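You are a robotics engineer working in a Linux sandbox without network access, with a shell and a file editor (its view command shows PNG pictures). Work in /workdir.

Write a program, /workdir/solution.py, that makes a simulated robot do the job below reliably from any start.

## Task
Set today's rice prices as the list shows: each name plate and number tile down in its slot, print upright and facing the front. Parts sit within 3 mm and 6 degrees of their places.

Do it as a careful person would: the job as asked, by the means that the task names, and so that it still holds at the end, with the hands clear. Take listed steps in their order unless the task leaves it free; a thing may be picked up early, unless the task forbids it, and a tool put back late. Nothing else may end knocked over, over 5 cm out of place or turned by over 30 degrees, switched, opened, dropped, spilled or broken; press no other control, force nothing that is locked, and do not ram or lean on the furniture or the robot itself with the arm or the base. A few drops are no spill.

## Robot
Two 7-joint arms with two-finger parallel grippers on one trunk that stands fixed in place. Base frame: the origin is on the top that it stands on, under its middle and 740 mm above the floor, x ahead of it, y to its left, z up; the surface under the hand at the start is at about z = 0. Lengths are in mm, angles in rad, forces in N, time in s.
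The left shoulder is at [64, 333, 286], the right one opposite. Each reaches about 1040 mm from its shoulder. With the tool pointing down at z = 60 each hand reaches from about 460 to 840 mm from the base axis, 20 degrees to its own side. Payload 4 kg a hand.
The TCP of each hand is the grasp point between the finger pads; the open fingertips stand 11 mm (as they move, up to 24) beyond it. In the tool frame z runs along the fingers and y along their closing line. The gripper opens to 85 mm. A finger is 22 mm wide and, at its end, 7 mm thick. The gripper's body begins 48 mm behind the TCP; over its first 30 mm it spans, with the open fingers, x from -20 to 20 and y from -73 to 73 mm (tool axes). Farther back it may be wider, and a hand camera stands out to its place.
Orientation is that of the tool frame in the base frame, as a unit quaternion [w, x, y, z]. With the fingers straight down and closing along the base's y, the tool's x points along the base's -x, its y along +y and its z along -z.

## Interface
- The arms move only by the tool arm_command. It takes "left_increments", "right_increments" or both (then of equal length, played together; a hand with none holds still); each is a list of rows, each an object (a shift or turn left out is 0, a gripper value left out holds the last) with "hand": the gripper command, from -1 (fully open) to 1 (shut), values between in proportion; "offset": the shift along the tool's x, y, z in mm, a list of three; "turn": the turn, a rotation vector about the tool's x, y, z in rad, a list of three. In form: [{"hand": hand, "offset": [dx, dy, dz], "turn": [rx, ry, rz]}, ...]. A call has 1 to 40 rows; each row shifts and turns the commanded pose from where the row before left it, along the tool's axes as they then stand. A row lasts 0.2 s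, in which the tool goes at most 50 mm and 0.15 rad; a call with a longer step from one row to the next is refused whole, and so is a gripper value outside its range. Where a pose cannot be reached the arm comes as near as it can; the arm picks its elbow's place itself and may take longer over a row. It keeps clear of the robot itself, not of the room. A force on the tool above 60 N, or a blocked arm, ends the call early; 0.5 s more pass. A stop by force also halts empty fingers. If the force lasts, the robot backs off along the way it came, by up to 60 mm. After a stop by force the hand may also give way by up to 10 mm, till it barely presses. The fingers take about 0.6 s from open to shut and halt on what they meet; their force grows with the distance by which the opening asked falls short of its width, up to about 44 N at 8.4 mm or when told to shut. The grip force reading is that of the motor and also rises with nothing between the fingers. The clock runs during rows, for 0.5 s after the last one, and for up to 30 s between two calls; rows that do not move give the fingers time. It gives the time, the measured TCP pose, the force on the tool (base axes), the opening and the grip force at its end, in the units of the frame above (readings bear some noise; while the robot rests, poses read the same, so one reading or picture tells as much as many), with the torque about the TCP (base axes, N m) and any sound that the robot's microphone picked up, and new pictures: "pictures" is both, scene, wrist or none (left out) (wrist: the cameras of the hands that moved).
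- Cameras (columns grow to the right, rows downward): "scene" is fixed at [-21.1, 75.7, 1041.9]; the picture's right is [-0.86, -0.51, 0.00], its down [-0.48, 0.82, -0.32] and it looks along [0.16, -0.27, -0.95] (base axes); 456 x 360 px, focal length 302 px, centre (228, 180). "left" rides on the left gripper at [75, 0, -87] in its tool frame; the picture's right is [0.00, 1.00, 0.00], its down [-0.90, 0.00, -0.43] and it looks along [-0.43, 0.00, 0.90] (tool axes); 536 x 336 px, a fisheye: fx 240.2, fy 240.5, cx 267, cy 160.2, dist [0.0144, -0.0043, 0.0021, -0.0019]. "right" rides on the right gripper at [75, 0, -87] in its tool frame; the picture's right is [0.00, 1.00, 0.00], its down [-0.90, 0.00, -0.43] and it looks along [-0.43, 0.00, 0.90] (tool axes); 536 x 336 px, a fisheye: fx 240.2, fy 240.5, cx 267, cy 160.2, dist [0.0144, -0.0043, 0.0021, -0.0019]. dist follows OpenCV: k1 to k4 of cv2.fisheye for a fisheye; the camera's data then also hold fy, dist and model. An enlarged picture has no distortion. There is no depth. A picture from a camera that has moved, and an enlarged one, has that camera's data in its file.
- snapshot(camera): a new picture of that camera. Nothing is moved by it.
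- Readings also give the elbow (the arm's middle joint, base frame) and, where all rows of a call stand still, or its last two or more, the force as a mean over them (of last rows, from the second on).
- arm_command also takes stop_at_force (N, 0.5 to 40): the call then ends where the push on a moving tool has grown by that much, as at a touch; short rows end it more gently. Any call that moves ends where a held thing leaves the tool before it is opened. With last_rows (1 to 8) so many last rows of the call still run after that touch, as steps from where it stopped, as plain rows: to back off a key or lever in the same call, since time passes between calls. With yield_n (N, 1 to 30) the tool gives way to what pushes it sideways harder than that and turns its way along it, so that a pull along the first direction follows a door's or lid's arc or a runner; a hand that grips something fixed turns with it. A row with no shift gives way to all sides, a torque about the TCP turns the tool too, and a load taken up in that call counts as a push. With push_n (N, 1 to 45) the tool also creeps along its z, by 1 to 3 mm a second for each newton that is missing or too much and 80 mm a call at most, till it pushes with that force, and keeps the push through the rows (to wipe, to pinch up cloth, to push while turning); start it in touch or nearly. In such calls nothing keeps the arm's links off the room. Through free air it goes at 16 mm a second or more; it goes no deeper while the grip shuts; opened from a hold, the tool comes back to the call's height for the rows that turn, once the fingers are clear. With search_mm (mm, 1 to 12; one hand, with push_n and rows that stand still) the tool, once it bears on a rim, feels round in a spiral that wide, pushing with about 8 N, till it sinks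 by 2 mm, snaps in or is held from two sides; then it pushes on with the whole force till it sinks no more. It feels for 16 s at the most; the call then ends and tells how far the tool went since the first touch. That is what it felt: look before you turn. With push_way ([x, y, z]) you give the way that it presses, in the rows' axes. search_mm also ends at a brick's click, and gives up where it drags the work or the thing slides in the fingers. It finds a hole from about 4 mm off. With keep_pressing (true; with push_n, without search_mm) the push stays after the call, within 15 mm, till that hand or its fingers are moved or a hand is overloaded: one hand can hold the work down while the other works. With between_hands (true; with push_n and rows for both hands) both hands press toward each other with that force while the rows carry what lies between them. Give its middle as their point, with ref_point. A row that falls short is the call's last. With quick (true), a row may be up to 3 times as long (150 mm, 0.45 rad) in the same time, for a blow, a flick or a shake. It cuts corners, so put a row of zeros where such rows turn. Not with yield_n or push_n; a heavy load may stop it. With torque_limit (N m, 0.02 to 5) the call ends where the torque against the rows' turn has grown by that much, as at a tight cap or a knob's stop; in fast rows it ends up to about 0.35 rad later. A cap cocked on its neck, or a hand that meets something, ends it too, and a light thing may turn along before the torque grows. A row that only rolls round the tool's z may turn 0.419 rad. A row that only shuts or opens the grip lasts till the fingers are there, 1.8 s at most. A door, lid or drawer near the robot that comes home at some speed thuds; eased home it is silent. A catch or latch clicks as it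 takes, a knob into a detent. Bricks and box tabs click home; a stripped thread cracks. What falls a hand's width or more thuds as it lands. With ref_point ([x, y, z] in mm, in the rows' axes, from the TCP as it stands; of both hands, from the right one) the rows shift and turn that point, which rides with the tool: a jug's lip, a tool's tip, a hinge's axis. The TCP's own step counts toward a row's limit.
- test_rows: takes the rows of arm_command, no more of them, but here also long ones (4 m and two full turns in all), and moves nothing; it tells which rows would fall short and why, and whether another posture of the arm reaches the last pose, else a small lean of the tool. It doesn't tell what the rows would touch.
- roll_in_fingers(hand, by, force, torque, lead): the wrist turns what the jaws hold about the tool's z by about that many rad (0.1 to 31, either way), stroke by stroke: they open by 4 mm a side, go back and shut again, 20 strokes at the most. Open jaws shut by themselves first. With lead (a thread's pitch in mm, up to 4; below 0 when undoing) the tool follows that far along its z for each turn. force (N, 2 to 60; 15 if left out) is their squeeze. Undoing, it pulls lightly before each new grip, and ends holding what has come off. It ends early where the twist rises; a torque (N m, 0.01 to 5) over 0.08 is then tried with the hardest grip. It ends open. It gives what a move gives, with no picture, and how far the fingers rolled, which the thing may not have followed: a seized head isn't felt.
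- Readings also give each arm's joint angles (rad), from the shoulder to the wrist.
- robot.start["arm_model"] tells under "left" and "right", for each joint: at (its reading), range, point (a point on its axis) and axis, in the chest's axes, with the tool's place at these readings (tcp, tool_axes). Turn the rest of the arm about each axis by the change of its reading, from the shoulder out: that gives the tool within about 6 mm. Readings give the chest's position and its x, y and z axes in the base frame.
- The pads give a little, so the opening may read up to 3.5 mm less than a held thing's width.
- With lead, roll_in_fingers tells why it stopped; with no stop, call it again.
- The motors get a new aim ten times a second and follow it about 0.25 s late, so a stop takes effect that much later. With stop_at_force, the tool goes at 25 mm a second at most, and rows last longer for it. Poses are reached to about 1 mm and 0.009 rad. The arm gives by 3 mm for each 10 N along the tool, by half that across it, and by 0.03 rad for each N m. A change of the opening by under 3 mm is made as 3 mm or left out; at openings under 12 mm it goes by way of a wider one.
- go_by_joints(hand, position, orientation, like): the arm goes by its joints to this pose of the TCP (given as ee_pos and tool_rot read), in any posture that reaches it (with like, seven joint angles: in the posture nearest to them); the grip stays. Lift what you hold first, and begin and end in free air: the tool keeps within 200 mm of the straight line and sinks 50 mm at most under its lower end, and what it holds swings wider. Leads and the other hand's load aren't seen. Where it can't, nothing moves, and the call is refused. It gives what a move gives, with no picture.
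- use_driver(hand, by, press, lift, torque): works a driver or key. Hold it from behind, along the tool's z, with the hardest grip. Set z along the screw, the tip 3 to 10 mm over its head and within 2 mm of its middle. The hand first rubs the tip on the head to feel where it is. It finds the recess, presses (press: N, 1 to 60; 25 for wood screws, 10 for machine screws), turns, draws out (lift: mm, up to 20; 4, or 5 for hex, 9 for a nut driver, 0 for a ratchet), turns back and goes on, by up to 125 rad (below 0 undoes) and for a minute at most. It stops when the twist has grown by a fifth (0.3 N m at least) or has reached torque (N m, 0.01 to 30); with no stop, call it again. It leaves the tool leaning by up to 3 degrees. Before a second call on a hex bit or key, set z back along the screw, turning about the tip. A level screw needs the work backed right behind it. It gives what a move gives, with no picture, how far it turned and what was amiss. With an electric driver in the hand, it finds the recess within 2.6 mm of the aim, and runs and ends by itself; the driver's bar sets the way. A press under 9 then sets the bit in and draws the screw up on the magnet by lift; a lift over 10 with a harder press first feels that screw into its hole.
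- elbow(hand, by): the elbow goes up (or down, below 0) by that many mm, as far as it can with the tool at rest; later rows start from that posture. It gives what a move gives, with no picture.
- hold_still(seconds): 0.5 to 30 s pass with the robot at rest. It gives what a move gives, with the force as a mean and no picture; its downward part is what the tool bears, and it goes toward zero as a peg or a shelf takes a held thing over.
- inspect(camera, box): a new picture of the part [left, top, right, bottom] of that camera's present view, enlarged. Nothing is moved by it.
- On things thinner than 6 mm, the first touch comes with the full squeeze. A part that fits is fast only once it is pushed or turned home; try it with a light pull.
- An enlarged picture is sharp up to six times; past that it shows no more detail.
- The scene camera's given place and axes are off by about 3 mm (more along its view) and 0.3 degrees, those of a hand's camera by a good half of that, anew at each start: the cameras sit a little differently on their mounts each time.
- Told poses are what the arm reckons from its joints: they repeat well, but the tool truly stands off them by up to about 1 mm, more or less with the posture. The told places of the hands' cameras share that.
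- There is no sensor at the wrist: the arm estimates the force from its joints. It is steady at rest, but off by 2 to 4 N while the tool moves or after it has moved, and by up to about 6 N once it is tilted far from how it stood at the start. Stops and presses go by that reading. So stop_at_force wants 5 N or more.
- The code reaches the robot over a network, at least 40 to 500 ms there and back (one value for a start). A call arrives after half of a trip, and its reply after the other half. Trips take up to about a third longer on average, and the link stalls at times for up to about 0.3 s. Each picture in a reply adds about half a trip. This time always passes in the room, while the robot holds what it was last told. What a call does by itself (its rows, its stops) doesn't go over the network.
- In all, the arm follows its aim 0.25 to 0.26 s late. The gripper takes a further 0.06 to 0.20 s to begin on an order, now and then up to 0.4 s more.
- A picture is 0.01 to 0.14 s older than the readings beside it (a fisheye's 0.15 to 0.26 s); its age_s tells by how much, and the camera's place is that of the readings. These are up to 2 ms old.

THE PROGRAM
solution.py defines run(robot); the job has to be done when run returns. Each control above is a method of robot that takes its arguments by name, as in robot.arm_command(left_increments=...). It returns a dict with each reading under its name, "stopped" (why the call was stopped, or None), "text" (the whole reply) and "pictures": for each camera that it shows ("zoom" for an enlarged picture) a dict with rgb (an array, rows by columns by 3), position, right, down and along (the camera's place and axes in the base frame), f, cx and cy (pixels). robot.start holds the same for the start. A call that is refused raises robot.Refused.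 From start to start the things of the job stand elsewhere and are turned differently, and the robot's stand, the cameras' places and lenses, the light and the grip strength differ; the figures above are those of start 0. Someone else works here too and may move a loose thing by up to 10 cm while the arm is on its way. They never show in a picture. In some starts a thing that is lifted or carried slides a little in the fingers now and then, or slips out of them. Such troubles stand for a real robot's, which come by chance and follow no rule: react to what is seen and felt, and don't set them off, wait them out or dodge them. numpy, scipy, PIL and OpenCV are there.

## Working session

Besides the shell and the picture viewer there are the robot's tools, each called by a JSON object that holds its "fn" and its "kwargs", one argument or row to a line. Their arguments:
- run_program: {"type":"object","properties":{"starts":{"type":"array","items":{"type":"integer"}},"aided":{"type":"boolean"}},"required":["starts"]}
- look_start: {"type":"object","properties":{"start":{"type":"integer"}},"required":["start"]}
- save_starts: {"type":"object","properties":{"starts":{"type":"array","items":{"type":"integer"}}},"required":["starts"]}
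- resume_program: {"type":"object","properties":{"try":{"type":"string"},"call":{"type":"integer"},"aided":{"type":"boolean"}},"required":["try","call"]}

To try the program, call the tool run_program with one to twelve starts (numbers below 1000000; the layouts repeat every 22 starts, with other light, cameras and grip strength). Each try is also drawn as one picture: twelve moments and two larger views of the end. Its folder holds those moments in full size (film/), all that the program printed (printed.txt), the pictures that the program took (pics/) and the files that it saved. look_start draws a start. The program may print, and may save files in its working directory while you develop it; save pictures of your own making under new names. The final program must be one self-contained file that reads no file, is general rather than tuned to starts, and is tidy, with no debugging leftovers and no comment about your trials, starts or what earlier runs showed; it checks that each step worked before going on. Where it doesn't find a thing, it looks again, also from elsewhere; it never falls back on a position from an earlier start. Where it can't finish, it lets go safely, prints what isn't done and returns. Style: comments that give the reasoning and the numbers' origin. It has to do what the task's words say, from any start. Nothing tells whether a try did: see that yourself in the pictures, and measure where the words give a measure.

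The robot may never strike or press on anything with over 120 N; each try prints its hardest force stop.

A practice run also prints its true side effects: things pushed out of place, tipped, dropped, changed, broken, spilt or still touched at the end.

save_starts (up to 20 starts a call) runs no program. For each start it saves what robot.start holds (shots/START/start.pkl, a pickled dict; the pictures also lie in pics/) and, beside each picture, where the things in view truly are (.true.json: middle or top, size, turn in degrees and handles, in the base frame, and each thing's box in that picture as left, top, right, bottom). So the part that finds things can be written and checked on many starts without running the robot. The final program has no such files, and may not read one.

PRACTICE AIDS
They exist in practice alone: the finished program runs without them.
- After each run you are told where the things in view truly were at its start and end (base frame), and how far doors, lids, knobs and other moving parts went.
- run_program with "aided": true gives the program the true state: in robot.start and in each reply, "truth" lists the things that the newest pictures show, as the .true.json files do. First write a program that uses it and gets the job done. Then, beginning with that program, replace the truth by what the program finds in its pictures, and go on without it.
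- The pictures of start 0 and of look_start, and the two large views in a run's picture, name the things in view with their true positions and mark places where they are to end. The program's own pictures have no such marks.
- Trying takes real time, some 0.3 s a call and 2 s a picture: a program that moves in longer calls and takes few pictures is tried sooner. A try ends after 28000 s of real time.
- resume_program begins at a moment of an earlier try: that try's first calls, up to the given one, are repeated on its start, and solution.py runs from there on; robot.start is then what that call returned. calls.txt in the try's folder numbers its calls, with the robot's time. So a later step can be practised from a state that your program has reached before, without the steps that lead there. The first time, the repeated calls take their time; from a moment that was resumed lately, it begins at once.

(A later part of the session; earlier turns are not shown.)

```bash
cd /workdir && cat src/a_geom.py src/b_arm.py
```

```text
"""Set the rice prices: read the list, then move each plate and tile from its holder to its slot.

The list's cells have the colours of the pieces that they ask for. Each piece is pinched by its
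faces, carried upright and lowered into its slot, with a look before and after each of these steps.
One that slips out is searched for, picked up as it lies and, if need be, passed to the other hand.

Lengths are in mm and angles in rad. A pose is a 4x4 matrix in the base frame. Board, holders,
list and pieces all have x to the right as seen from their front, y to their back and z up.
"""
import contextlib
import copy
import functools
import itertools
import time

import cv2
import numpy as np
from scipy.ndimage import gaussian_filter, gaussian_filter1d
from scipy.optimize import least_squares, linear_sum_assignment
from scipy.spatial.distance import cdist
from scipy.spatial.transform import Rotation

HANDS = ("left", "right")
CAMERAS = ("scene",) + HANDS
UP = np.array([0.0, 0.0, 1.0])


class Trouble(Exception):
    """A step did not work; the text says what was seen or felt."""


class NoWay(Trouble):
    """No posture or path was found, or the robot refused it."""


class Slip(Trouble):
    """A piece slid in the fingers or out of them. That comes by chance, so the same step may work next time."""


class Hopeless(Trouble):
    """All has been tried that trying again would try."""


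MISHAPS = (Trouble, ValueError)    # numpy and scipy raise the latter where a picture leaves nothing to fit


# ---------------------------------------------------------------------------- poses and boxes
def pose(at=(0, 0, 0), turn=(0, 0, 0)):
    """The pose with this place and this rotation vector."""
    result = np.eye(4)
    result[:3, :3] = Rotation.from_rotvec(np.array(turn, float)).as_matrix()
    result[:3, 3] = at
    return result


def pose_of_axes(at, x, y, z):
    result = np.eye(4)
    result[:3] = np.column_stack([x, y, z, at])
    return result


def flat_pose(x, y, yaw):
    return pose((x, y, 0), (0, 0, yaw))


def yaw_of(frame):
    return np.arctan2(frame[1, 0], frame[0, 0])


def raised(frame, by):
    return pose((0, 0, by)) @ frame


def backed(tool, by):
    """The tool drawn back along its fingers."""
    return tool @ pose((0, 0, -by))


def nudged(frame, change):
    """The pose shifted along and turned about its own axes."""
    return frame @ pose(change[:3], change[3:])


def inverse(frame):
    return np.linalg.inv(frame)


def apply(frame, points):
    return np.asarray(points, float) @ frame[:3, :3].T + frame[:3, 3]


def turn_of(frame):
    return Rotation.from_matrix(frame[:3, :3]).as_rotvec()


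def gap(one, other):
    """The distance and the angle between two poses."""
    step = inverse(one) @ other
    return np.linalg.norm(step[:3, 3]), np.linalg.norm(turn_of(step))


def close_to(one, other, distance, angle):
    return np.all(np.array(gap(one, other)) < (distance, angle))


def unit(vectors):
    return vectors / np.maximum(np.linalg.norm(vectors, axis=-1, keepdims=True), 1e-9)


def direction(bearing, dip):
    """The unit vector with this bearing that points this far below the level, in degrees."""
    bearing, dip = np.radians([bearing, dip])
    return np.array([np.cos(bearing) * np.cos(dip), np.sin(bearing) * np.cos(dip), -np.sin(dip)])


def ramp(values, zero, one):
    return np.clip((values - zero) / (one - zero), 0, 1).astype(np.float32)


def first(count, items):
    return itertools.islice(items, count)


def not_empty(items):
    return any(True for _ in items)


def surest(results):
    """Of results (pose, mark, ...) the one with the best mark."""
    return max(results, key=lambda result: result[1])


def grid(*axes):
    return np.stack(np.meshgrid(*axes, indexing="ij"), -1).reshape(-1, len(axes)).astype(float)


def block(foot, size):
    """A box, as (pose of its middle, half sizes), that stands on the pose foot."""
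    return foot @ pose((0, 0, size[2] / 2)), np.array(size, float) / 2


def placed(frame, boxes):
    return [(frame @ middle, half) for middle, half in boxes]


def grown(boxes, by):
    return [(middle, half + by) for middle, half in boxes]


def shell(boxes, spacing):
    """Points on the boxes' surfaces, corners included, at most spacing apart."""
    points = []
    for middle, half in boxes:
        lattice = grid(*[np.linspace(-1, 1, int(2 * size / spacing) + 2) for size in half])
        points.append(apply(middle, lattice[np.abs(lattice).max(1) == 1] * half))
    return np.concatenate(points)


def outside(points, boxes):
    """How far each point lies outside the nearest box; below 0 within one."""
    columns = np.reshape(points, (-1, 3)).T.copy()
    least = np.full(columns.shape[1], np.inf)
    for middle, half in boxes:
        beyond = np.abs(middle[:3, :3].T @ (columns - middle[:3, 3:])) - half[:, None]
        least = np.minimum(least, np.sqrt((np.maximum(beyond, 0) ** 2).sum(0)) + np.minimum(beyond.max(0), 0))
    return least.reshape(np.shape(points)[:-1])


# ---------------------------------------------------------------------------- the things
# All sizes were measured in enlarged pictures of the hand cameras. A piece's frame is at its middle.
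THICK, HEIGHT = 7.0, 56.0
SIZE = {"plate": np.array([100.0, THICK, HEIGHT]), "tile": np.array([40.0, THICK, HEIGHT])}
PRINT_WIDTH = {"plate": 82.0, "tile": 20.0}
# A box looks the same after these half turns; only the print tells them apart.
FLIPS = [pose(turn=np.pi * np.array(axis)) for axis in ((0, 0, 0), (0, 0, 1), (0, 1, 0), (1, 0, 0))]

SOCKET = 12.0                        # depth of a slot; its 2 mm lead-in catches a piece 2.4 mm off
STEP_RUN, BOARD_WIDTH = 46.0, 248.0
TREADS = [((step - 1.5) * STEP_RUN, 22.0 + 24.0 * step) for step in range(4)]    # as (y, z)
# The slots, from the low step up and from left to right, as (kind, pose of the piece).
SLOTS = [(kind, pose((x, y, z + HEIGHT / 2)))
         for y, z in TREADS for kind, x in (("plate", -56.5), ("tile", 36.5), ("tile", 90.5))]
STEP_BOXES = [block(pose((0, y, 0)), (BOARD_WIDTH, STEP_RUN, z)) for y, z in TREADS]
RIM_BOXES = [block(raised(slot, -HEIGHT / 2), (SIZE[kind][0] + 9.3, THICK + 8.9, SOCKET)) for kind, slot in SLOTS]

# A holder is a base with rows of sockets, in which the pieces' feet stand 20 above the table.
BASES = {"plate": (242.0, 110.0, 18.0), "tile": (210.0, 144.0, 18.0)}
SEAT_ROWS = {"plate": ((-60, 60), (-28, 28)), "tile": ((-70, 0, 70), (-50, 0, 50))}
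SEATS = {kind: [pose((x, y, 20 + HEIGHT / 2)) for y in ys for x in xs] for kind, (xs, ys) in SEAT_ROWS.items()}
SEAT_BOXES = {kind: [block(raised(seat, -2 - HEIGHT / 2), (SIZE[kind][0] + 11, THICK + 10.4, SOCKET))
                     for seat in seats] for kind, seats in SEATS.items()}

# The list is a 420 x 300 sheet that leans back by 30 degrees on two ribs and a base plate. Its
# cells, as (left, right, bottom, top) on the sheet, come in the order of SLOTS.
SHEET = pose((0, -96, 86), (-np.radians(30.5), 0, 0))
CELLS = [(left, right, 15 + 65 * row, 68 + 65 * row)
         for row in range(4) for left, right in ((-126, 44), (65, 120), (133, 188))]
LIST_BOXES = [block(SHEET @ pose((0, 3, 0)), (420, 6, 300)), block(pose(), (348, 202, 4))]
LIST_BOXES += [block(pose((x, 5, 0)), (10, 190, 86)) for x in (-120, 120)]

BODIES = {"board": STEP_BOXES + RIM_BOXES, "list": LIST_BOXES}
BODIES.update({kind: [block(pose(), size)] + SEAT_BOXES[kind] for kind, size in BASES.items()})
SOCKETS = {("board", number): slot for number, slot in enumerate(SLOTS)}
SOCKETS.update({(kind, number): (kind, seat) for kind in SEATS for number, seat in enumerate(SEATS[kind])})
CLUTTER_TOP = 95.0                   # the cartons, 90 high, are the tallest things that are not modelled
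CEILING = 1000.0                     # a shelf hangs over the table, and its brackets reach down to 1020


def piece_box(frame, kind):
    return frame, SIZE[kind] / 2


def on_sheet(points):
    return apply(SHEET, np.insert(np.array(points, float), 1, 0, axis=-1))


# ---------------------------------------------------------------------------- the arms
WIDE = 85.0    # the gripper's full opening


def fingertip(opening):
    """How far the fingertips stand beyond the TCP: they ride on 57 mm links, 11 when open, 24 when shut."""
    return np.sqrt(57 ** 2 - (opening / 2 - 5.7) ** 2) - 32.6


def hand_boxes(opening):
    """The hand's shape in the tool frame, as the other hand's camera shows it."""
    inner, tip = opening / 2, fingertip(opening)
    boxes = [block(pose((0, 0, -98)), (40, 80, 50)), block(pose((0, 0, -155)), (76, 76, 60)),    # palm and wrist
             block(pose((81, 0, -118)), (34, 34, 40)), block(pose((-42, 0, -119)), (32, 34, 40))]    # cameras
    knuckle = np.array([56 + 0.04 * opening, -62 - 0.25 * opening])
    links = (((inner + 23, tip - 48), knuckle, 28), ((inner + 9, tip - 46), (13, -74), 40), ((31, -80), knuckle, 14))
    for side in (-1, 1):
        boxes += [block(pose((0, side * (inner + 3.5), tip - 38)), (22, 7, 38)),
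                  block(pose((0, side * (inner + 9.5), tip - 41)), (20, 6, 34)),
                  block(pose((0, side * (inner + 15), tip - 56)), (28, 28, 17))]
        for one, other, width in links:
            (y, z), (run, rise) = np.add(one, other) / 2, np.subtract(other, one)
            boxes.append((pose((0, side * y, z), (np.arctan2(-side * run, rise), 0, 0)),
                          np.array([width, 13, np.hypot(run, rise) + 12]) / 2))
    return boxes


# For quick checks, balls (x, y, z, radius) in the tool frame cover the same shape and the arm's end.
WRIST_BALLS = np.array([(0, 0, -255, 48), (0, 0, -205, 46), (0, 0, -160, 46), (52, 22, -165, 30), (52, -22, -165, 30)])
HAND_BALLS = np.r_[WRIST_BALLS, [(0, 0, -112, 44), (84, 0, -103, 28), (50, 0, -112, 22), (-42, 0, -99, 27),
                                 (0, 48, -70, 19), (0, -48, -70, 19), (0, 0, -70, 26)]].astype(float)


def finger_balls(opening):
    inner, tip = opening / 2, fingertip(opening)
    return np.array([ball for side in (-1, 1) for ball in
                     ((0, side * (inner + 14), tip - 52, 23), (0, side * (inner + 5), tip - 14, 17))])


# The trunk's mast leans back from the base's origin and carries a head.
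MAST_BALLS = np.array([(0, 0, 30, 50), (40, 0, 105, 40), (-40, 0, 105, 45), (-120, -15, 820, 115)]
                      + [(-160 * t, 0, 120 + 590 * t, 30) for t in np.linspace(0, 1, 15)], float)


def is_bent(joints):
    """With the wrist straight, two joints share an axis and the arm is unsteady. It may pass there, but not halt."""
    return np.abs(joints[..., 5]) > 0.15


class Arm:
    """Kinematics from robot.start["arm_model"]. With all joints at zero the arm stands straight
    up, and its axes are z, y, z, y, z, y, z: a shoulder, an elbow and a wrist."""

    def __init__(self, name, start):
        model = start["arm_model"][name]
        self.name = name
        self.low, self.high = np.array(model["range"]).T
        chain = pose_of_axes(start["chest position"], *start["chest axes"])
        axes, points = [], []
        for axis, point, reading in zip(unit(np.array(model["axis"])), np.array(model["point"]), model["at"]):
            axes.append(chain[:3, :3] @ axis)
            points.append(apply(chain, point))
            chain = chain @ pose(point, -reading * axis) @ pose(-point)
        self.axes, self.points = np.array(axes), np.array(points)
        self.twists = np.zeros((7, 4, 4))    # each joint's motion per rad
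        self.twists[:, :3, :3] = np.cross(np.eye(3), self.axes[:, None])
        self.twists[:, :3, 3] = np.cross(self.points, self.axes)
        self.tool = chain @ pose_of_axes(model["tcp"], *model["tool_axes"])
        self.signs = np.sign(self.axes.sum(1))
        self.shoulder, elbow, wrist = self.points[[1, 3, 5]]
        self.upper, self.fore = elbow[2] - self.shoulder[2], wrist[2] - elbow[2]
        self.hand_length = self.tool[2, 3] - wrist[2]
        # The links are about 46 thick, and their housings bulge at the joints.
        self.column = np.array([(*self.points[0, :2], z, 47 + 13 * ramp(z, 160, 280)) for z in range(30, 290, 25)])
        self.links = [(1, self.shoulder + UP * self.upper * t, r) for t, r in
                      ((0.2, 56), (0.36, 50), (0.52, 48), (0.68, 52), (0.84, 60), (1, 66))]
        self.links += [(3, elbow + UP * self.fore * t, r) for t, r in
                       ((0.22, 60), (0.42, 50), (0.62, 48), (0.82, 52), (1, 58))]

    def chain(self, joints):
        """For each link and posture the motion from the zero posture (Rodrigues), and the tool's poses."""
        angles, twists = joints.T[..., None, None], self.twists[:, None]
        steps = np.eye(4) + np.sin(angles) * twists + (1 - np.cos(angles)) * (twists @ twists)
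        motions = np.array(list(itertools.accumulate(steps, np.matmul)))
        return motions, motions[-1] @ self.tool

    def tool_at(self, joints):
        return self.chain(np.array([joints], float))[1][0]

    def balls(self, joints, tool_balls):
        """The middles (postures, balls, 3) and the radii of the balls that cover the moving links."""
        motions, tools = self.chain(joints)
        links = [motions[link][:, :3, :3] @ point + motions[link][:, :3, 3] for link, point, _ in self.links]
        hand = tool_balls[:, :3] @ tools[:, :3, :3].transpose(0, 2, 1) + tools[:, None, :3, 3]
        radii = np.r_[[radius for _, _, radius in self.links], tool_balls[:, 3]]
        return np.concatenate([np.stack(links, 1), hand], 1), radii

    def follow(self, joints, target):
        """Bring each posture to the target by the least joint motion; tells which got there."""
        for _ in range(8):
            motions, tools = self.chain(joints)
            # A lever of 300 makes shifts and turns weigh alike.
            turn = Rotation.from_matrix(target[:3, :3] @ tools[:, :3, :3].transpose(0, 2, 1)).as_rotvec()
            error = np.c_[(target[:3, 3] - tools[:, :3, 3]) / 300, turn]
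            there = np.linalg.norm(error, axis=1) < 1e-3
            if there.all():
                break
            axes = np.einsum("jnab,jb->nja", motions[..., :3, :3], self.axes)
            points = np.einsum("jnab,jb->nja", motions[..., :3, :], np.c_[self.points, np.ones(7)])
            jacobian = np.concatenate([np.cross(axes, tools[:, None, :3, 3] - points) / 300, axes], 2)
            normal = jacobian.transpose(0, 2, 1) @ jacobian + 1e-4 * np.eye(6)
            joints = joints + np.clip((jacobian @ np.linalg.solve(normal, error[..., None]))[..., 0], -0.3, 0.3)
        return joints, there

    def postures(self, target):
        """Postures that reach the target with the elbow up or to a side and the wrist either way.
        The closed form leaves out the few mm by which the axes miss each other; follow mends that."""
        reach = target[:3, 3] - self.hand_length * target[:3, 2] - self.shoulder
        bend = (reach @ reach - self.upper ** 2 - self.fore ** 2) / (2 * self.upper * self.fore)
        if not np.cos(self.high[3]) < bend < 1:
            return np.zeros((0, 7))
        q4 = np.arccos(bend)
        q3 = np.linspace(-1.65, 1.65, 23)
        q3 = q3[np.abs(self.fore * np.sin(q4) * np.sin(q3)) < np.hypot(*reach[:2])]
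        ahead, aside = self.fore * np.sin(q4) * np.array([np.cos(q3), np.sin(q3)])
        out = np.sqrt(reach[0] ** 2 + reach[1] ** 2 - aside ** 2)
        q2 = np.arctan2(out, reach[2]) - np.arctan2(ahead, self.upper + self.fore * bend)
        q1 = np.arctan2(reach[1], reach[0]) - np.arctan2(aside, out)
        joints = np.column_stack([q1, q2, q3, q4 + 0 * q3, 0 * q3, 0 * q3, 0 * q3])
        rest = self.chain(joints * self.signs)[0][3][:, :3, :3].transpose(0, 2, 1) \
            @ target[:3, :3] @ self.tool[:3, :3].T
        joints[:, 4] = np.arctan2(rest[:, 1, 2], rest[:, 0, 2])
        joints[:, 5] = np.arccos(np.clip(rest[:, 2, 2], -1, 1))
        joints[:, 6] = np.arctan2(rest[:, 2, 1], -rest[:, 2, 0])
        flipped = joints * (1, 1, 1, 1, 1, -1, 1) + (0, 0, 0, 0, np.pi, 0, np.pi)
        joints, there = self.follow(np.r_[joints, flipped] * self.signs, target)
        joints = (joints[there] + np.pi) % (2 * np.pi) - np.pi
        return joints[(self.margin(joints) > 0.03) & is_bent(joints)]

    def margin(self, joints):
        return np.minimum(joints - self.low, self.high - joints).min(-1)

    def strain(self, joints):
        """A cost that grows near a joint's end, a straight elbow or wrist, and with a low elbow."""
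        near_end = np.maximum(0.35 - np.minimum(joints - self.low, self.high - joints), 0) / 0.35
        straight = np.maximum(0.6 - joints[:, 3], 0) / 0.6 + 0.5 * np.maximum(0.3 - np.abs(joints[:, 5]), 0) / 0.3
        return 4 * (near_end ** 2).sum(1) + 4 * straight ** 2 + 0.5 * joints[:, 2] ** 2


class Room:
    """What one arm has to keep clear of: boxes, balls (the mast and the other arm), the table's clutter,
    the ceiling, the bounds of the work in x and y, and postures in which it has met something."""

    def __init__(self, arm, boxes, balls, bounds, blocked):
        self.arm, self.boxes, self.balls, self.bounds, self.blocked = arm, boxes, balls, bounds, blocked

    def clearance(self, joints, load=None):
        """The least free distance for each posture. On the way, load gives the balls of the fingers
        and what they hold. Without it the hand is at work, close to things by design, and only the
        arm is checked against those."""
        middles, radii = self.arm.balls(joints, HAND_BALLS if load is None else np.r_[HAND_BALLS, load])
        links = len(self.arm.links)
        arm = slice(links + len(WRIST_BALLS) if load is None else None)

        def between(some, balls):
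            apart = cdist(middles[:, some].reshape(-1, 3), balls[:, :3]) - balls[:, 3]
            return (apart.min(1).reshape(len(joints), -1) - radii[some]).min(1)

        # A hand at work may go below the clutter's top; a load is carried just above it.
        floor = np.full(len(radii), CLUTTER_TOP)
        floor[links + 2:] = 0 if load is None else CLUTTER_TOP - 10
        inside = np.minimum(middles[..., :2] - self.bounds[0], self.bounds[1] - middles[..., :2]).min(2)
        inside = np.minimum(inside, np.minimum(middles[..., 2] - floor, CEILING - middles[..., 2]))
        free = [(inside - radii).min(1), (outside(middles[:, arm], self.boxes) - radii[arm]).min(1),
                between(slice(None), self.balls), between(slice(links - 2, None), self.arm.column),
                (np.linalg.norm(middles[:, links:, None] - middles[:, None, :5], axis=-1)    # hand and upper arm
                 - radii[links:, None] - radii[:5]).min((1, 2))]
        free += [200 * (np.abs(joints - posture).max(1) - 0.3) for posture in self.blocked]
        return np.min(free, axis=0)

    def way(self, begin, end, load):
        """Postures from begin to end between which the joints can go straight: at once, by a raised
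        middle, or else as two random trees find them (RRT-connect)."""
        ends = np.array([begin, end])
        at_ends = self.clearance(ends, load)

        def is_open(*nodes):
            joints = np.concatenate([np.linspace(one, other, int(np.abs(other - one).max() / 0.04) + 2)
                                     for one, other in zip(nodes, nodes[1:])])
            # 12 mm to spare; near an end that has less, the demand grows by 30 mm for each rad.
            demand = (at_ends - 3 + 30 * np.abs(joints[:, None] - ends).max(2)).min(1)
            return np.all(self.clearance(joints, load) >= np.minimum(demand, 12))

        if is_open(begin, end):
            return [begin, end]
        middle = ends.mean(0)
        for rise in (30, 60, 100, 150):
            (via,), (there,) = self.arm.follow(middle[None], raised(self.arm.tool_at(middle), rise))
            if there and self.arm.margin(via) > 0.05 and is_bent(via) and is_open(begin, via, end):
                return [begin, via, end]
        chance = np.random.default_rng(0)
        low = np.maximum(ends.min(0) - 0.8, self.arm.low + 0.08)
        high = np.minimum(ends.max(0) + 0.8, self.arm.high - 0.08)
        trees = [[[begin]], [[end]]]     # each node is kept as the whole way from its root

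        def nearest(tree, joints):
            return min(tree, key=lambda way: np.abs(way[-1] - joints).sum())

        for attempt in range(1500):
            growing, other = trees[attempt % 2], trees[1 - attempt % 2]
            aim = chance.uniform(low, high)
            way = nearest(growing, aim)
            node = way[-1] + (aim - way[-1]) * min(1, chance.uniform(0.1, 0.7) / np.abs(aim - way[-1]).max())
            if not (is_bent(node) and is_open(way[-1], node)):
                continue
            growing.append(way + [node])
            rest = nearest(other, node)
            if is_open(node, rest[-1]):
                whole = (growing[-1] + rest[::-1])[::1 if attempt % 2 == 0 else -1]
                short = [0]
                while short[-1] < len(whole) - 1:
                    short.append(next((k for k in range(len(whole) - 1, short[-1] + 1, -1)
                                       if is_open(whole[short[-1]], whole[k])), short[-1] + 1))
                return [whole[k] for k in short]
        raise NoWay(f"the {self.arm.name} arm finds no free way")
```

{"fn": "run_program", "kwargs": {
  "starts": [40,45,46,47,48,49,50,51,52,53,54,55],
  "aided": true
}}

```text
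start 40: the program ran to its end; ended at 551 s after 286 calls; force stops 0; side effects: none; picture: runs/032_start40/film.png
truly, at the start (base frame, mm): red rice plate middle [231.0, 101.0, 48.0], turned -74.0 degrees; white rice plate middle [178.0, 85.0, 48.0], turned -74.0 degrees; brown rice plate middle [265.0, -14.0, 48.0], turned -74.0 degrees; sticky rice plate middle [211.0, -30.0, 48.0], turned -74.0 degrees; number five tile middle [317.0, -491.0, 48.0], turned -98.0 degrees; number two tile middle [268.0, -483.0, 48.0], turned -98.0 degrees; number four tile middle [218.0, -476.0, 48.0], turned -98.0 degrees; number four tile middle [307.0, -560.0, 48.0], turned -98.0 degrees; number eight tile middle [258.0, -552.0, 48.0], turned -98.0 degrees; number seven tile middle [208.0, -545.0, 48.0], turned -98.0 degrees; number six tile middle [297.0, -629.0, 48.0], turned -98.0 degrees; number six tile middle [198.0, -614.0, 48.0], turned -98.0 degrees; right clip middle [577.0, -33.0, 53.0], turned to -0.0 degrees (shut 0.0, open 100.0); number three tile middle [247.0, -622.0, 48.0], turned -98.0 degrees; box lid middle [589.0, 65.0, 67.0], turned -97.0 degrees; rice price list middle [595.0, -330.0, 173.0], turned -96.0 degrees
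truly, at the end (base frame, mm): red rice plate middle [360.0, -217.0, 122.0], turned -89.0 degrees; white rice plate middle [314.0, -218.0, 98.0], turned -89.0 degrees; brown rice plate middle [268.0, -219.0, 74.0], turned -89.0 degrees; sticky rice plate middle [222.0, -220.0, 50.0], turned -89.0 degrees; number five tile middle [316.0, -310.0, 98.0], turned -89.0 degrees; number two tile middle [225.0, -367.0, 50.0], turned -89.0 degrees; number four tile middle [271.0, -366.0, 74.0], turned -89.0 degrees; number four tile middle [316.0, -365.0, 98.0], turned -89.0 degrees; number eight tile middle [363.0, -364.0, 122.0], turned -89.0 degrees; number seven tile middle [224.0, -312.0, 50.0], turned -89.0 degrees; number six tile middle [269.0, -311.0, 74.0], turned -89.0 degrees; number six tile middle [362.0, -310.0, 122.0], turned -89.0 degrees; number three tile middle [246.0, -621.0, 48.0], turned -98.0 degrees; digit holder middle [256.0, -552.0, 15.0], turned -98.0 degrees; flour carton middle [523.0, 301.0, 45.0], turned -90.0 degrees
truly, parts that move: right clip turns from 0 (shut) to 100 (open) degrees: -0 at the start, -0 to -0 on the way, -0 at the end
END undone [] cpu 43 clock 551.4

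start 45: the program ran to its end; ended at 516 s after 278 calls; force stops 0; side effects: none; picture: runs/032_start45/film.png
truly, at the start (base frame, mm): red rice plate middle [228.0, 151.0, 48.0], turned -78.0 degrees; white rice plate middle [173.0, 140.0, 48.0], turned -78.0 degrees; brown rice plate middle [253.0, 34.0, 48.0], turned -78.0 degrees; sticky rice plate middle [198.0, 22.0, 48.0], turned -78.0 degrees; number five tile middle [480.0, -429.0, 48.0], turned -88.0 degrees; number two tile middle [430.0, -430.0, 48.0], turned -88.0 degrees; number four tile middle [381.0, -432.0, 48.0], turned -88.0 degrees; number four tile middle [483.0, -499.0, 48.0], turned -88.0 degrees; number eight tile middle [433.0, -500.0, 48.0], turned -88.0 degrees; number seven tile middle [383.0, -502.0, 48.0], turned -88.0 degrees; number six tile middle [485.0, -569.0, 48.0], turned -88.0 degrees; number six tile middle [385.0, -572.0, 48.0], turned -88.0 degrees; number three tile middle [435.0, -570.0, 48.0], turned -88.0 degrees; digit holder middle [433.0, -500.0, 15.0], turned -88.0 degrees; right clip middle [595.0, 36.0, 53.0], turned to -0.0 degrees (shut 0.0, open 100.0); box lid middle [602.0, 134.0, 67.0], turned -94.0 degrees
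truly, at the end (base frame, mm): red rice plate middle [388.0, -159.0, 122.0], turned -86.0 degrees; white rice plate middle [250.0, -169.0, 50.0], turned -86.0 degrees; brown rice plate middle [296.0, -166.0, 74.0], turned -86.0 degrees; sticky rice plate middle [342.0, -162.0, 98.0], turned -86.0 degrees; number five tile middle [348.0, -256.0, 98.0], turned -86.0 degrees; number two tile middle [260.0, -315.0, 50.0], turned -86.0 degrees; number four tile middle [352.0, -309.0, 98.0], turned -86.0 degrees; number four tile middle [306.0, -312.0, 74.0], turned -86.0 degrees; number eight tile middle [397.0, -307.0, 122.0], turned -86.0 degrees; number seven tile middle [256.0, -262.0, 50.0], turned -86.0 degrees; number six tile middle [303.0, -259.0, 74.0], turned -86.0 degrees; number six tile middle [394.0, -253.0, 122.0], turned -86.0 degrees; number three tile middle [434.0, -570.0, 48.0], turned -88.0 degrees; flour carton middle [524.0, 366.0, 45.0], turned -87.0 degrees; digit holder middle [432.0, -500.0, 15.0], turned -88.0 degrees
truly, parts that move: right clip turns from 0 (shut) to 100 (open) degrees: -0 at the start, -0 to -0 on the way, -0 at the end
END undone [] cpu 40 clock 516.4

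start 46: the program ran to its end; ended at 597 s after 282 calls; force stops 0; side effects: none; picture: runs/032_start46/film.png
truly, at the start (base frame, mm): red rice plate middle [387.0, 629.0, 48.0], turned -97.0 degrees; white rice plate middle [331.0, 636.0, 48.0], turned -97.0 degrees; brown rice plate middle [371.0, 510.0, 48.0], turned -97.0 degrees; sticky rice plate middle [316.0, 517.0, 48.0], turned -97.0 degrees; number five tile middle [223.0, 91.0, 48.0], turned -82.0 degrees; number two tile middle [174.0, 84.0, 48.0], turned -82.0 degrees; number four tile middle [124.0, 77.0, 48.0], turned -82.0 degrees; number four tile middle [233.0, 22.0, 48.0], turned -82.0 degrees; number eight tile middle [184.0, 15.0, 48.0], turned -82.0 degrees; number seven tile middle [135.0, 7.0, 48.0], turned -82.0 degrees; number six tile middle [244.0, -47.0, 48.0], turned -82.0 degrees; number six tile middle [145.0, -62.0, 48.0], turned -82.0 degrees; rice price list middle [522.0, 166.0, 173.0], turned -93.0 degrees; right clip middle [591.0, 481.0, 53.0], turned to -0.0 degrees (shut 0.0, open 100.0); plate holder middle [351.0, 573.0, 15.0], turned -97.0 degrees; number three tile middle [194.0, -55.0, 48.0], turned -82.0 degrees
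truly, at the end (base frame, mm): red rice plate middle [353.0, 325.0, 122.0], turned -96.0 degrees; white rice plate middle [308.0, 329.0, 98.0], turned -96.0 degrees; brown rice plate middle [261.0, 335.0, 74.0], turned -96.0 degrees; sticky rice plate middle [215.0, 338.0, 50.0], turned -96.0 degrees; number five tile middle [298.0, 237.0, 98.0], turned -96.0 degrees; number two tile middle [201.0, 193.0, 50.0], turned -96.0 degrees; number four tile middle [293.0, 184.0, 98.0], turned -96.0 degrees; number four tile middle [247.0, 188.0, 74.0], turned -96.0 degrees; number eight tile middle [338.0, 178.0, 122.0], turned -96.0 degrees; number seven tile middle [206.0, 246.0, 50.0], turned -96.0 degrees; number six tile middle [252.0, 242.0, 74.0], turned -96.0 degrees; number six tile middle [343.0, 232.0, 122.0], turned -96.0 degrees; salt carton middle [459.0, -319.0, 45.0], turned -95.0 degrees; plate holder middle [351.0, 573.0, 15.0], turned -98.0 degrees
truly, parts that move: right clip turns from 0 (shut) to 100 (open) degrees: -0 at the start, -0 to -0 on the way, -0 at the end
END undone [] cpu 42 clock 597.2

start 47: the program ran to its end; ended at 899 s after 388 calls; force stops 0; side effects: none; picture: runs/032_start47/film.png
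truly, at the start (base frame, mm): red rice plate middle [246.0, 131.0, 48.0], turned -83.0 degrees; white rice plate middle [191.0, 124.0, 48.0], turned -83.0 degrees; brown rice plate middle [262.0, 12.0, 48.0], turned -83.0 degrees; sticky rice plate middle [206.0, 5.0, 48.0], turned -83.0 degrees; number five tile middle [299.0, -418.0, 48.0], turned -73.0 degrees; number two tile middle [251.0, -432.0, 48.0], turned -73.0 degrees; number four tile middle [203.0, -446.0, 48.0], turned -73.0 degrees; number four tile middle [319.0, -485.0, 48.0], turned -73.0 degrees; number eight tile middle [271.0, -499.0, 48.0], turned -73.0 degrees; number seven tile middle [223.0, -513.0, 48.0], turned -73.0 degrees; number six tile middle [339.0, -552.0, 48.0], turned -73.0 degrees; number six tile middle [243.0, -580.0, 48.0], turned -73.0 degrees; rice price list middle [562.0, -285.0, 173.0], turned -86.0 degrees; right clip middle [537.0, 23.0, 53.0], turned to -0.0 degrees (shut 0.0, open 100.0); number three tile middle [291.0, -566.0, 48.0], turned -73.0 degrees; box lid middle [548.0, 121.0, 67.0], turned -96.0 degrees
truly, at the end (base frame, mm): red rice plate middle [323.0, -165.0, 122.0], turned -88.0 degrees; white rice plate middle [277.0, -166.0, 98.0], turned -88.0 degrees; brown rice plate middle [231.0, -167.0, 74.0], turned -88.0 degrees; sticky rice plate middle [185.0, -170.0, 50.0], turned -88.0 degrees; number five tile middle [280.0, -259.0, 98.0], turned -88.0 degrees; number two tile middle [190.0, -317.0, 50.0], turned -88.0 degrees; number four tile middle [235.0, -314.0, 74.0], turned -88.0 degrees; number four tile middle [282.0, -313.0, 98.0], turned -88.0 degrees; number eight tile middle [328.0, -312.0, 122.0], turned -88.0 degrees; number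 seven tile middle [188.0, -262.0, 50.0], turned -88.0 degrees; number six tile middle [234.0, -260.0, 74.0], turned -88.0 degrees; number six tile middle [326.0, -258.0, 122.0], turned -88.0 degrees; number three tile middle [291.0, -566.0, 48.0], turned -73.0 degrees; flour carton middle [478.0, 356.0, 45.0], turned -89.0 degrees; digit holder middle [271.0, -499.0, 15.0], turned -73.0 degrees
truly, parts that move: right clip turns from 0 (shut) to 100 (open) degrees: -0 at the start, -0 to -0 on the way, -0 at the end
tile from seat 9: it is not seen to stand right
END undone [] cpu 106 clock 899.0

start 48: the program ran to its end; ended at 673 s after 352 calls; force stops 0; side effects: none; picture: runs/032_start48/film.png
truly, at the start (base frame, mm): red rice plate middle [224.0, 152.0, 48.0], turned -107.0 degrees; white rice plate middle [171.0, 168.0, 48.0], turned -107.0 degrees; brown rice plate middle [189.0, 37.0, 48.0], turned -107.0 degrees; sticky rice plate middle [135.0, 53.0, 48.0], turned -107.0 degrees; number five tile middle [368.0, -468.0, 48.0], turned -111.0 degrees; number two tile middle [322.0, -450.0, 48.0], turned -111.0 degrees; number four tile middle [275.0, -432.0, 48.0], turned -111.0 degrees; number four tile middle [343.0, -533.0, 48.0], turned -111.0 degrees; number eight tile middle [297.0, -516.0, 48.0], turned -111.0 degrees; number seven tile middle [250.0, -498.0, 48.0], turned -111.0 degrees; number six tile middle [318.0, -599.0, 48.0], turned -111.0 degrees; number six tile middle [225.0, -563.0, 48.0], turned -111.0 degrees; rice price list middle [551.0, -245.0, 173.0], turned -92.0 degrees; right clip middle [548.0, 53.0, 53.0], turned to -0.0 degrees (shut 0.0, open 100.0); number three tile middle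 [272.0, -581.0, 48.0], turned -111.0 degrees; digit holder middle [297.0, -516.0, 15.0], turned -111.0 degrees
truly, at the end (base frame, mm): red rice plate middle [341.0, -142.0, 122.0], turned -86.0 degrees; white rice plate middle [295.0, -146.0, 98.0], turned -86.0 degrees; brown rice plate middle [249.0, -150.0, 74.0], turned -86.0 degrees; sticky rice plate middle [203.0, -153.0, 50.0], turned -86.0 degrees; number five tile middle [302.0, -239.0, 98.0], turned -86.0 degrees; number two tile middle [213.0, -299.0, 50.0], turned -86.0 degrees; number four tile middle [260.0, -296.0, 74.0], turned -86.0 degrees; number four tile middle [306.0, -292.0, 98.0], turned -86.0 degrees; number eight tile middle [352.0, -289.0, 122.0], turned -86.0 degrees; number seven tile middle [210.0, -245.0, 50.0], turned -86.0 degrees; number six tile middle [255.0, -241.0, 74.0], turned -86.0 degrees; number six tile middle [348.0, -235.0, 122.0], turned -86.0 degrees; number three tile middle [271.0, -581.0, 48.0], turned -111.0 degrees; flour carton middle [476.0, 383.0, 45.0], turned -87.0 degrees; digit holder middle [296.0, -515.0, 15.0], turned -111.0 degrees
truly, parts that move: right clip turns from 0 (shut) to 100 (open) degrees: -0 at the start, -0 to -0 on the way, -0 at the end; left clip turns from 0 (shut) to 100 (open) degrees: -0 at the start, -0 to -0 on the way, -0 at the end
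[225s c113 p21] TROUBLE plate from seat 4: it slipped out of the fingers
END undone [] cpu 79 clock 673.2

start 49: the program ran to its end; ended at 673 s after 324 calls; force stops 0; side effects: none; picture: runs/032_start49/film.png
truly, at the start (base frame, mm): red rice plate middle [228.0, 93.0, 48.0], turned -64.0 degrees; white rice plate middle [177.0, 69.0, 48.0], turned -64.0 degrees; brown rice plate middle [280.0, -15.0, 48.0], turned -64.0 degrees; sticky rice plate middle [229.0, -39.0, 48.0], turned -64.0 degrees; number five tile middle [373.0, -493.0, 48.0], turned -107.0 degrees; number two tile middle [326.0, -479.0, 48.0], turned -107.0 degrees; number four tile middle [278.0, -465.0, 48.0], turned -107.0 degrees; number four tile middle [353.0, -560.0, 48.0], turned -107.0 degrees; number eight tile middle [305.0, -546.0, 48.0], turned -107.0 degrees; number seven tile middle [258.0, -532.0, 48.0], turned -107.0 degrees; number six tile middle [333.0, -628.0, 48.0], turned -107.0 degrees; number six tile middle [238.0, -599.0, 48.0], turned -107.0 degrees; rice price list middle [559.0, -332.0, 173.0], turned -86.0 degrees; right clip middle [581.0, -56.0, 53.0], turned to -0.0 degrees (shut 0.0, open 100.0); box lid middle [602.0, 41.0, 67.0], turned -102.0 degrees; number three tile middle [285.0, -613.0, 48.0], turned -107.0 degrees
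truly, at the end (base frame, mm): red rice plate middle [349.0, -219.0, 122.0], turned -94.0 degrees; white rice plate middle [303.0, -217.0, 98.0], turned -94.0 degrees; brown rice plate middle [257.0, -213.0, 74.0], turned -94.0 degrees; sticky rice plate middle [211.0, -210.0, 50.0], turned -94.0 degrees; number five tile middle [296.0, -309.0, 98.0], turned -94.0 degrees; number two tile middle [200.0, -356.0, 50.0], turned -94.0 degrees; number four tile middle [246.0, -360.0, 74.0], turned -94.0 degrees; number four tile middle [292.0, -362.0, 98.0], turned -94.0 degrees; number eight tile middle [338.0, -366.0, 122.0], turned -94.0 degrees; number seven tile middle [204.0, -303.0, 50.0], turned -94.0 degrees; number six tile middle [250.0, -306.0, 74.0], turned -94.0 degrees; number six tile middle [342.0, -313.0, 122.0], turned -94.0 degrees; number three tile middle [285.0, -613.0, 48.0], turned -106.0 degrees; digit holder middle [305.0, -546.0, 15.0], turned -106.0 degrees
truly, parts that move: right clip turns from 0 (shut) to 100 (open) degrees: -0 at the start, -0 to -0 on the way, -0 at the end
[528s c250 p40] TROUBLE plate from seat 3: it did not go into the socket
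END undone [] cpu 53 clock 672.9

start 50: the program ran to its end; ended at 622 s after 314 calls; force stops 0; side effects: none; picture: runs/032_start50/film.png
truly, at the start (base frame, mm): red rice plate middle [234.0, 48.0, 48.0], turned -115.0 degrees; white rice plate middle [184.0, 72.0, 48.0], turned -115.0 degrees; brown rice plate middle [184.0, -61.0, 48.0], turned -115.0 degrees; sticky rice plate middle [133.0, -37.0, 48.0], turned -115.0 degrees; number five tile middle [330.0, -507.0, 48.0], turned -73.0 degrees; number two tile middle [282.0, -522.0, 48.0], turned -73.0 degrees; number four tile middle [234.0, -537.0, 48.0], turned -73.0 degrees; number four tile middle [350.0, -574.0, 48.0], turned -73.0 degrees; number eight tile middle [303.0, -589.0, 48.0], turned -73.0 degrees; number seven tile middle [255.0, -604.0, 48.0], turned -73.0 degrees; number six tile middle [371.0, -641.0, 48.0], turned -73.0 degrees; number six tile middle [276.0, -671.0, 48.0], turned -73.0 degrees; number three tile middle [323.0, -656.0, 48.0], turned -73.0 degrees; digit holder middle [303.0, -589.0, 15.0], turned -73.0 degrees; rice price list middle [573.0, -379.0, 173.0], turned -99.0 degrees; salt carton middle [510.0, -854.0, 45.0], turned -89.0 degrees
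truly, at the end (base frame, mm): red rice plate middle [339.0, -224.0, 122.0], turned -90.0 degrees; white rice plate middle [293.0, -224.0, 98.0], turned -90.0 degrees; brown rice plate middle [247.0, -225.0, 74.0], turned -90.0 degrees; sticky rice plate middle [201.0, -225.0, 50.0], turned -90.0 degrees; number five tile middle [293.0, -318.0, 98.0], turned -90.0 degrees; number two tile middle [201.0, -372.0, 50.0], turned -90.0 degrees; number four tile middle [247.0, -372.0, 74.0], turned -90.0 degrees; number four tile middle [293.0, -372.0, 98.0], turned -90.0 degrees; number eight tile middle [339.0, -372.0, 122.0], turned -90.0 degrees; number seven tile middle [200.0, -318.0, 50.0], turned -90.0 degrees; number six tile middle [247.0, -317.0, 74.0], turned -90.0 degrees; number six tile middle [339.0, -318.0, 122.0], turned -90.0 degrees; number three tile middle [323.0, -656.0, 48.0], turned -73.0 degrees; digit holder middle [302.0, -589.0, 15.0], turned -73.0 degrees; flour carton middle [511.0, 290.0, 45.0], turned -91.0 degrees
truly, parts that move: right clip turns from 0 (shut) to 100 (open) degrees: -0 at the start, -0 to -0 on the way, -0 at the end
END undone [] cpu 68 clock 622.1

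start 51: the program ran to its end; ended at 797 s after 340 calls; force stops 0; side effects: none; picture: runs/032_start51/film.png
truly, at the start (base frame, mm): red rice plate middle [228.0, 209.0, 48.0], turned -79.0 degrees; white rice plate middle [173.0, 199.0, 48.0], turned -79.0 degrees; brown rice plate middle [250.0, 92.0, 48.0], turned -79.0 degrees; sticky rice plate middle [195.0, 81.0, 48.0], turned -79.0 degrees; number five tile middle [388.0, -395.0, 48.0], turned -119.0 degrees; number two tile middle [345.0, -371.0, 48.0], turned -119.0 degrees; number four tile middle [301.0, -346.0, 48.0], turned -119.0 degrees; number four tile middle [355.0, -456.0, 48.0], turned -119.0 degrees; number eight tile middle [311.0, -432.0, 48.0], turned -119.0 degrees; number seven tile middle [267.0, -408.0, 48.0], turned -119.0 degrees; number six tile middle [321.0, -517.0, 48.0], turned -119.0 degrees; number six tile middle [233.0, -469.0, 48.0], turned -119.0 degrees; number three tile middle [277.0, -493.0, 48.0], turned -119.0 degrees; digit holder middle [311.0, -432.0, 15.0], turned -119.0 degrees; rice price list middle [575.0, -215.0, 173.0], turned -84.0 degrees; right clip middle [556.0, 122.0, 53.0], turned to -0.0 degrees (shut 0.0, open 100.0)
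truly, at the end (base frame, mm): red rice plate middle [358.0, -82.0, 122.0], turned -83.0 degrees; white rice plate middle [312.0, -87.0, 98.0], turned -83.0 degrees; brown rice plate middle [266.0, -93.0, 74.0], turned -83.0 degrees; sticky rice plate middle [220.0, -97.0, 50.0], turned -84.0 degrees; number five tile middle [323.0, -180.0, 98.0], turned -84.0 degrees; number two tile middle [238.0, -244.0, 50.0], turned -84.0 degrees; number four tile middle [283.0, -239.0, 74.0], turned -83.0 degrees; number four tile middle [329.0, -234.0, 98.0], turned -83.0 degrees; number eight tile middle [375.0, -229.0, 122.0], turned -84.0 degrees; number seven tile middle [231.0, -190.0, 50.0], turned -83.0 degrees; number six tile middle [276.0, -186.0, 74.0], turned -83.0 degrees; number six tile middle [369.0, -174.0, 122.0], turned -83.0 degrees; number three tile middle [275.0, -492.0, 48.0], turned -119.0 degrees; flour carton middle [469.0, 449.0, 45.0], turned -84.0 degrees; digit holder middle [309.0, -431.0, 15.0], turned -119.0 degrees
truly, parts that move: right clip turns from 0 (shut) to 100 (open) degrees: -0 at the start, -0 to -0 on the way, -0 at the end
[410s c184 p31] TROUBLE plate from seat 1: it did not go into the socket
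tile from seat 9: it is not seen to stand right
END undone [] cpu 61 clock 797.2

start 52: the program ran to its end; ended at 549 s after 297 calls; force stops 0; side effects: none; picture: runs/032_start52/film.png
truly, at the start (base frame, mm): red rice plate middle [225.0, 209.0, 48.0], turned -100.0 degrees; white rice plate middle [170.0, 219.0, 48.0], turned -100.0 degrees; brown rice plate middle [204.0, 91.0, 48.0], turned -100.0 degrees; sticky rice plate middle [149.0, 101.0, 48.0], turned -100.0 degrees; number five tile middle [296.0, -338.0, 48.0], turned -99.0 degrees; number two tile middle [247.0, -330.0, 48.0], turned -99.0 degrees; number four tile middle [198.0, -323.0, 48.0], turned -99.0 degrees; number four tile middle [286.0, -407.0, 48.0], turned -99.0 degrees; number eight tile middle [237.0, -399.0, 48.0], turned -99.0 degrees; number seven tile middle [187.0, -392.0, 48.0], turned -99.0 degrees; number six tile middle [276.0, -476.0, 48.0], turned -99.0 degrees; number six tile middle [177.0, -461.0, 48.0], turned -99.0 degrees; rice price list middle [584.0, -137.0, 173.0], turned -84.0 degrees; number three tile middle [226.0, -469.0, 48.0], turned -99.0 degrees; digit holder middle [237.0, -399.0, 15.0], turned -99.0 degrees; box lid middle [591.0, 242.0, 67.0], turned -93.0 degrees
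truly, at the end (base frame, mm): red rice plate middle [380.0, -53.0, 122.0], turned -85.0 degrees; white rice plate middle [334.0, -57.0, 98.0], turned -85.0 degrees; brown rice plate middle [288.0, -62.0, 74.0], turned -85.0 degrees; sticky rice plate middle [243.0, -65.0, 50.0], turned -85.0 degrees; number five tile middle [342.0, -150.0, 98.0], turned -85.0 degrees; number two tile middle [255.0, -211.0, 50.0], turned -86.0 degrees; number four tile middle [346.0, -205.0, 98.0], turned -85.0 degrees; number four tile middle [300.0, -208.0, 74.0], turned -86.0 degrees; number eight tile middle [392.0, -201.0, 122.0], turned -86.0 degrees; number seven tile middle [250.0, -157.0, 50.0], turned -86.0 degrees; number six tile middle [296.0, -154.0, 74.0], turned -85.0 degrees; number six tile middle [387.0, -147.0, 122.0], turned -86.0 degrees; number three tile middle [226.0, -468.0, 48.0], turned -98.0 degrees; flour carton middle [510.0, 473.0, 45.0], turned -86.0 degrees
END undone [] cpu 40 clock 549.1

start 53: the program ran to its end; ended at 652 s after 303 calls; force stops 0; side effects: none; picture: runs/032_start53/film.png
truly, at the start (base frame, mm): red rice plate middle [264.0, 165.0, 48.0], turned -93.0 degrees; white rice plate middle [208.0, 167.0, 48.0], turned -93.0 degrees; brown rice plate middle [259.0, 45.0, 48.0], turned -93.0 degrees; sticky rice plate middle [203.0, 47.0, 48.0], turned -93.0 degrees; number five tile middle [281.0, -436.0, 48.0], turned -91.0 degrees; number two tile middle [231.0, -434.0, 48.0], turned -91.0 degrees; number four tile middle [181.0, -433.0, 48.0], turned -91.0 degrees; number four tile middle [280.0, -506.0, 48.0], turned -91.0 degrees; number eight tile middle [230.0, -504.0, 48.0], turned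 -91.0 degrees; number seven tile middle [180.0, -503.0, 48.0], turned -91.0 degrees; number six tile middle [278.0, -576.0, 48.0], turned -91.0 degrees; number six tile middle [178.0, -573.0, 48.0], turned -91.0 degrees; rice price list middle [540.0, -270.0, 173.0], turned -83.0 degrees; number three tile middle [228.0, -574.0, 48.0], turned -91.0 degrees; right clip middle [543.0, 35.0, 53.0], turned to -0.0 degrees (shut 0.0, open 100.0); digit holder middle [230.0, -504.0, 15.0], turned -91.0 degrees
truly, at the end (base frame, mm): red rice plate middle [322.0, -144.0, 122.0], turned -90.0 degrees; white rice plate middle [276.0, -143.0, 98.0], turned -90.0 degrees; brown rice plate middle [230.0, -144.0, 74.0], turned -90.0 degrees; sticky rice plate middle [183.0, -144.0, 50.0], turned -90.0 degrees; number five tile middle [275.0, -237.0, 98.0], turned -90.0 degrees; number two tile middle [182.0, -290.0, 50.0], turned -90.0 degrees; number four tile middle [275.0, -291.0, 98.0], turned -90.0 degrees; number four tile middle [229.0, -290.0, 74.0], turned -90.0 degrees; number eight tile middle [321.0, -292.0, 122.0], turned -90.0 degrees; number seven tile middle [183.0, -237.0, 50.0], turned -90.0 degrees; number six tile middle [229.0, -236.0, 74.0], turned -90.0 degrees; number six tile middle [321.0, -238.0, 122.0], turned -90.0 degrees; number three tile middle [228.0, -574.0, 48.0], turned -91.0 degrees; flour carton middle [497.0, 370.0, 45.0], turned -91.0 degrees; digit holder middle [229.0, -504.0, 15.0], turned -91.0 degrees; salt carton middle [489.0, -774.0, 45.0], turned -89.0 degrees
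truly, parts that move: right clip turns from 0 (shut) to 100 (open) degrees: -0 at the start, -0 to -0 on the way, -0 at the end
END undone [] cpu 47 clock 651.6

start 54: the program ran to its end; ended at 620 s after 300 calls; force stops 0; side effects: none; picture: runs/032_start54/film.png
truly, at the start (base frame, mm): red rice plate middle [285.0, 172.0, 48.0], turned -102.0 degrees; white rice plate middle [230.0, 184.0, 48.0], turned -102.0 degrees; brown rice plate middle [261.0, 55.0, 48.0], turned -102.0 degrees; sticky rice plate middle [206.0, 66.0, 48.0], turned -102.0 degrees; number five tile middle [303.0, -390.0, 48.0], turned -79.0 degrees; number two tile middle [254.0, -399.0, 48.0], turned -79.0 degrees; number four tile middle [205.0, -408.0, 48.0], turned -79.0 degrees; number four tile middle [316.0, -459.0, 48.0], turned -79.0 degrees; number eight tile middle [267.0, -468.0, 48.0], turned -79.0 degrees; number seven tile middle [218.0, -477.0, 48.0], turned -79.0 degrees; number six tile middle [329.0, -528.0, 48.0], turned -79.0 degrees; number six tile middle [230.0, -546.0, 48.0], turned -79.0 degrees; number three tile middle [280.0, -537.0, 48.0], turned -79.0 degrees; rice price list middle [541.0, -350.0, 173.0], turned -81.0 degrees; digit holder middle [267.0, -468.0, 15.0], turned -79.0 degrees; right clip middle [566.0, 24.0, 53.0], turned to -0.0 degrees (shut 0.0, open 100.0)
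truly, at the end (base frame, mm): red rice plate middle [335.0, -142.0, 122.0], turned -94.0 degrees; white rice plate middle [289.0, -139.0, 98.0], turned -93.0 degrees; brown rice plate middle [243.0, -136.0, 74.0], turned -94.0 degrees; sticky rice plate middle [197.0, -134.0, 50.0], turned -94.0 degrees; number five tile middle [284.0, -232.0, 98.0], turned -94.0 degrees; number two tile middle [188.0, -281.0, 50.0], turned -94.0 degrees; number four tile middle [234.0, -283.0, 74.0], turned -94.0 degrees; number four tile middle [280.0, -286.0, 98.0], turned -94.0 degrees; number eight tile middle [326.0, -289.0, 122.0], turned -94.0 degrees; number seven tile middle [192.0, -226.0, 50.0], turned -94.0 degrees; number six tile middle [237.0, -230.0, 74.0], turned -94.0 degrees; number six tile middle [329.0, -235.0, 122.0], turned -94.0 degrees; number three tile middle [279.0, -536.0, 48.0], turned -79.0 degrees; digit holder middle [266.0, -468.0, 15.0], turned -79.0 degrees; salt carton middle [467.0, -781.0, 45.0], turned -93.0 degrees; flour carton middle [539.0, 361.0, 45.0], turned -95.0 degrees
truly, parts that move: right clip turns from 0 (shut) to 100 (open) degrees: -0 at the start, -0 to -0 on the way, -0 at the end; left clip turns from 0 (shut) to 100 (open) degrees: -0 at the start, -0 to -0 on the way, -0 at the end
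END undone [] cpu 46 clock 619.9

start 55: the program ran to its end; ended at 715 s after 361 calls; force stops 0; side effects: none; picture: runs/032_start55/film.png
truly, at the start (base frame, mm): red rice plate middle [177.0, 148.0, 48.0], turned -69.0 degrees; white rice plate middle [125.0, 128.0, 48.0], turned -69.0 degrees; brown rice plate middle [220.0, 36.0, 48.0], turned -69.0 degrees; sticky rice plate middle [168.0, 16.0, 48.0], turned -69.0 degrees; number five tile middle [350.0, -428.0, 48.0], turned -91.0 degrees; number two tile middle [300.0, -427.0, 48.0], turned -91.0 degrees; number four tile middle [250.0, -427.0, 48.0], turned -91.0 degrees; number four tile middle [349.0, -498.0, 48.0], turned -91.0 degrees; number eight tile middle [299.0, -497.0, 48.0], turned -91.0 degrees; number seven tile middle [249.0, -497.0, 48.0], turned -91.0 degrees; number six tile middle [349.0, -568.0, 48.0], turned -91.0 degrees; number six tile middle [249.0, -567.0, 48.0], turned -91.0 degrees; rice price list middle [573.0, -183.0, 173.0], turned -86.0 degrees; number three tile middle [299.0, -567.0, 48.0], turned -91.0 degrees; right clip middle [578.0, 71.0, 53.0], turned to -0.0 degrees (shut 0.0, open 100.0); digit holder middle [299.0, -497.0, 15.0], turned -91.0 degrees
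truly, at the end (base frame, mm): red rice plate middle [380.0, -133.0, 122.0], turned -84.0 degrees; white rice plate middle [334.0, -139.0, 98.0], turned -83.0 degrees; brown rice plate middle [289.0, -144.0, 74.0], turned -83.0 degrees; sticky rice plate middle [243.0, -150.0, 50.0], turned -84.0 degrees; number five tile middle [346.0, -231.0, 98.0], turned -84.0 degrees; number two tile middle [261.0, -295.0, 50.0], turned -83.0 degrees; number four tile middle [351.0, -285.0, 98.0], turned -83.0 degrees; number four tile middle [305.0, -290.0, 74.0], turned -84.0 degrees; number eight tile middle [397.0, -279.0, 122.0], turned -83.0 degrees; number seven tile middle [254.0, -242.0, 50.0], turned -83.0 degrees; number six tile middle [300.0, -237.0, 74.0], turned -84.0 degrees; number six tile middle [391.0, -226.0, 122.0], turned -84.0 degrees; number three tile middle [298.0, -567.0, 48.0], turned -91.0 degrees; flour carton middle [492.0, 398.0, 45.0], turned -84.0 degrees; digit holder middle [299.0, -497.0, 15.0], turned -91.0 degrees
truly, parts that move: right clip turns from 0 (shut) to 100 (open) degrees: -0 at the start, -0 to -0 on the way, -0 at the end
[210s c113 p21] TROUBLE plate from seat 4: it slipped out of the fingers
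[480s c232 p44] TROUBLE plate from seat 1: it did not go into the socket
END undone [] cpu 79 clock 714.9
```

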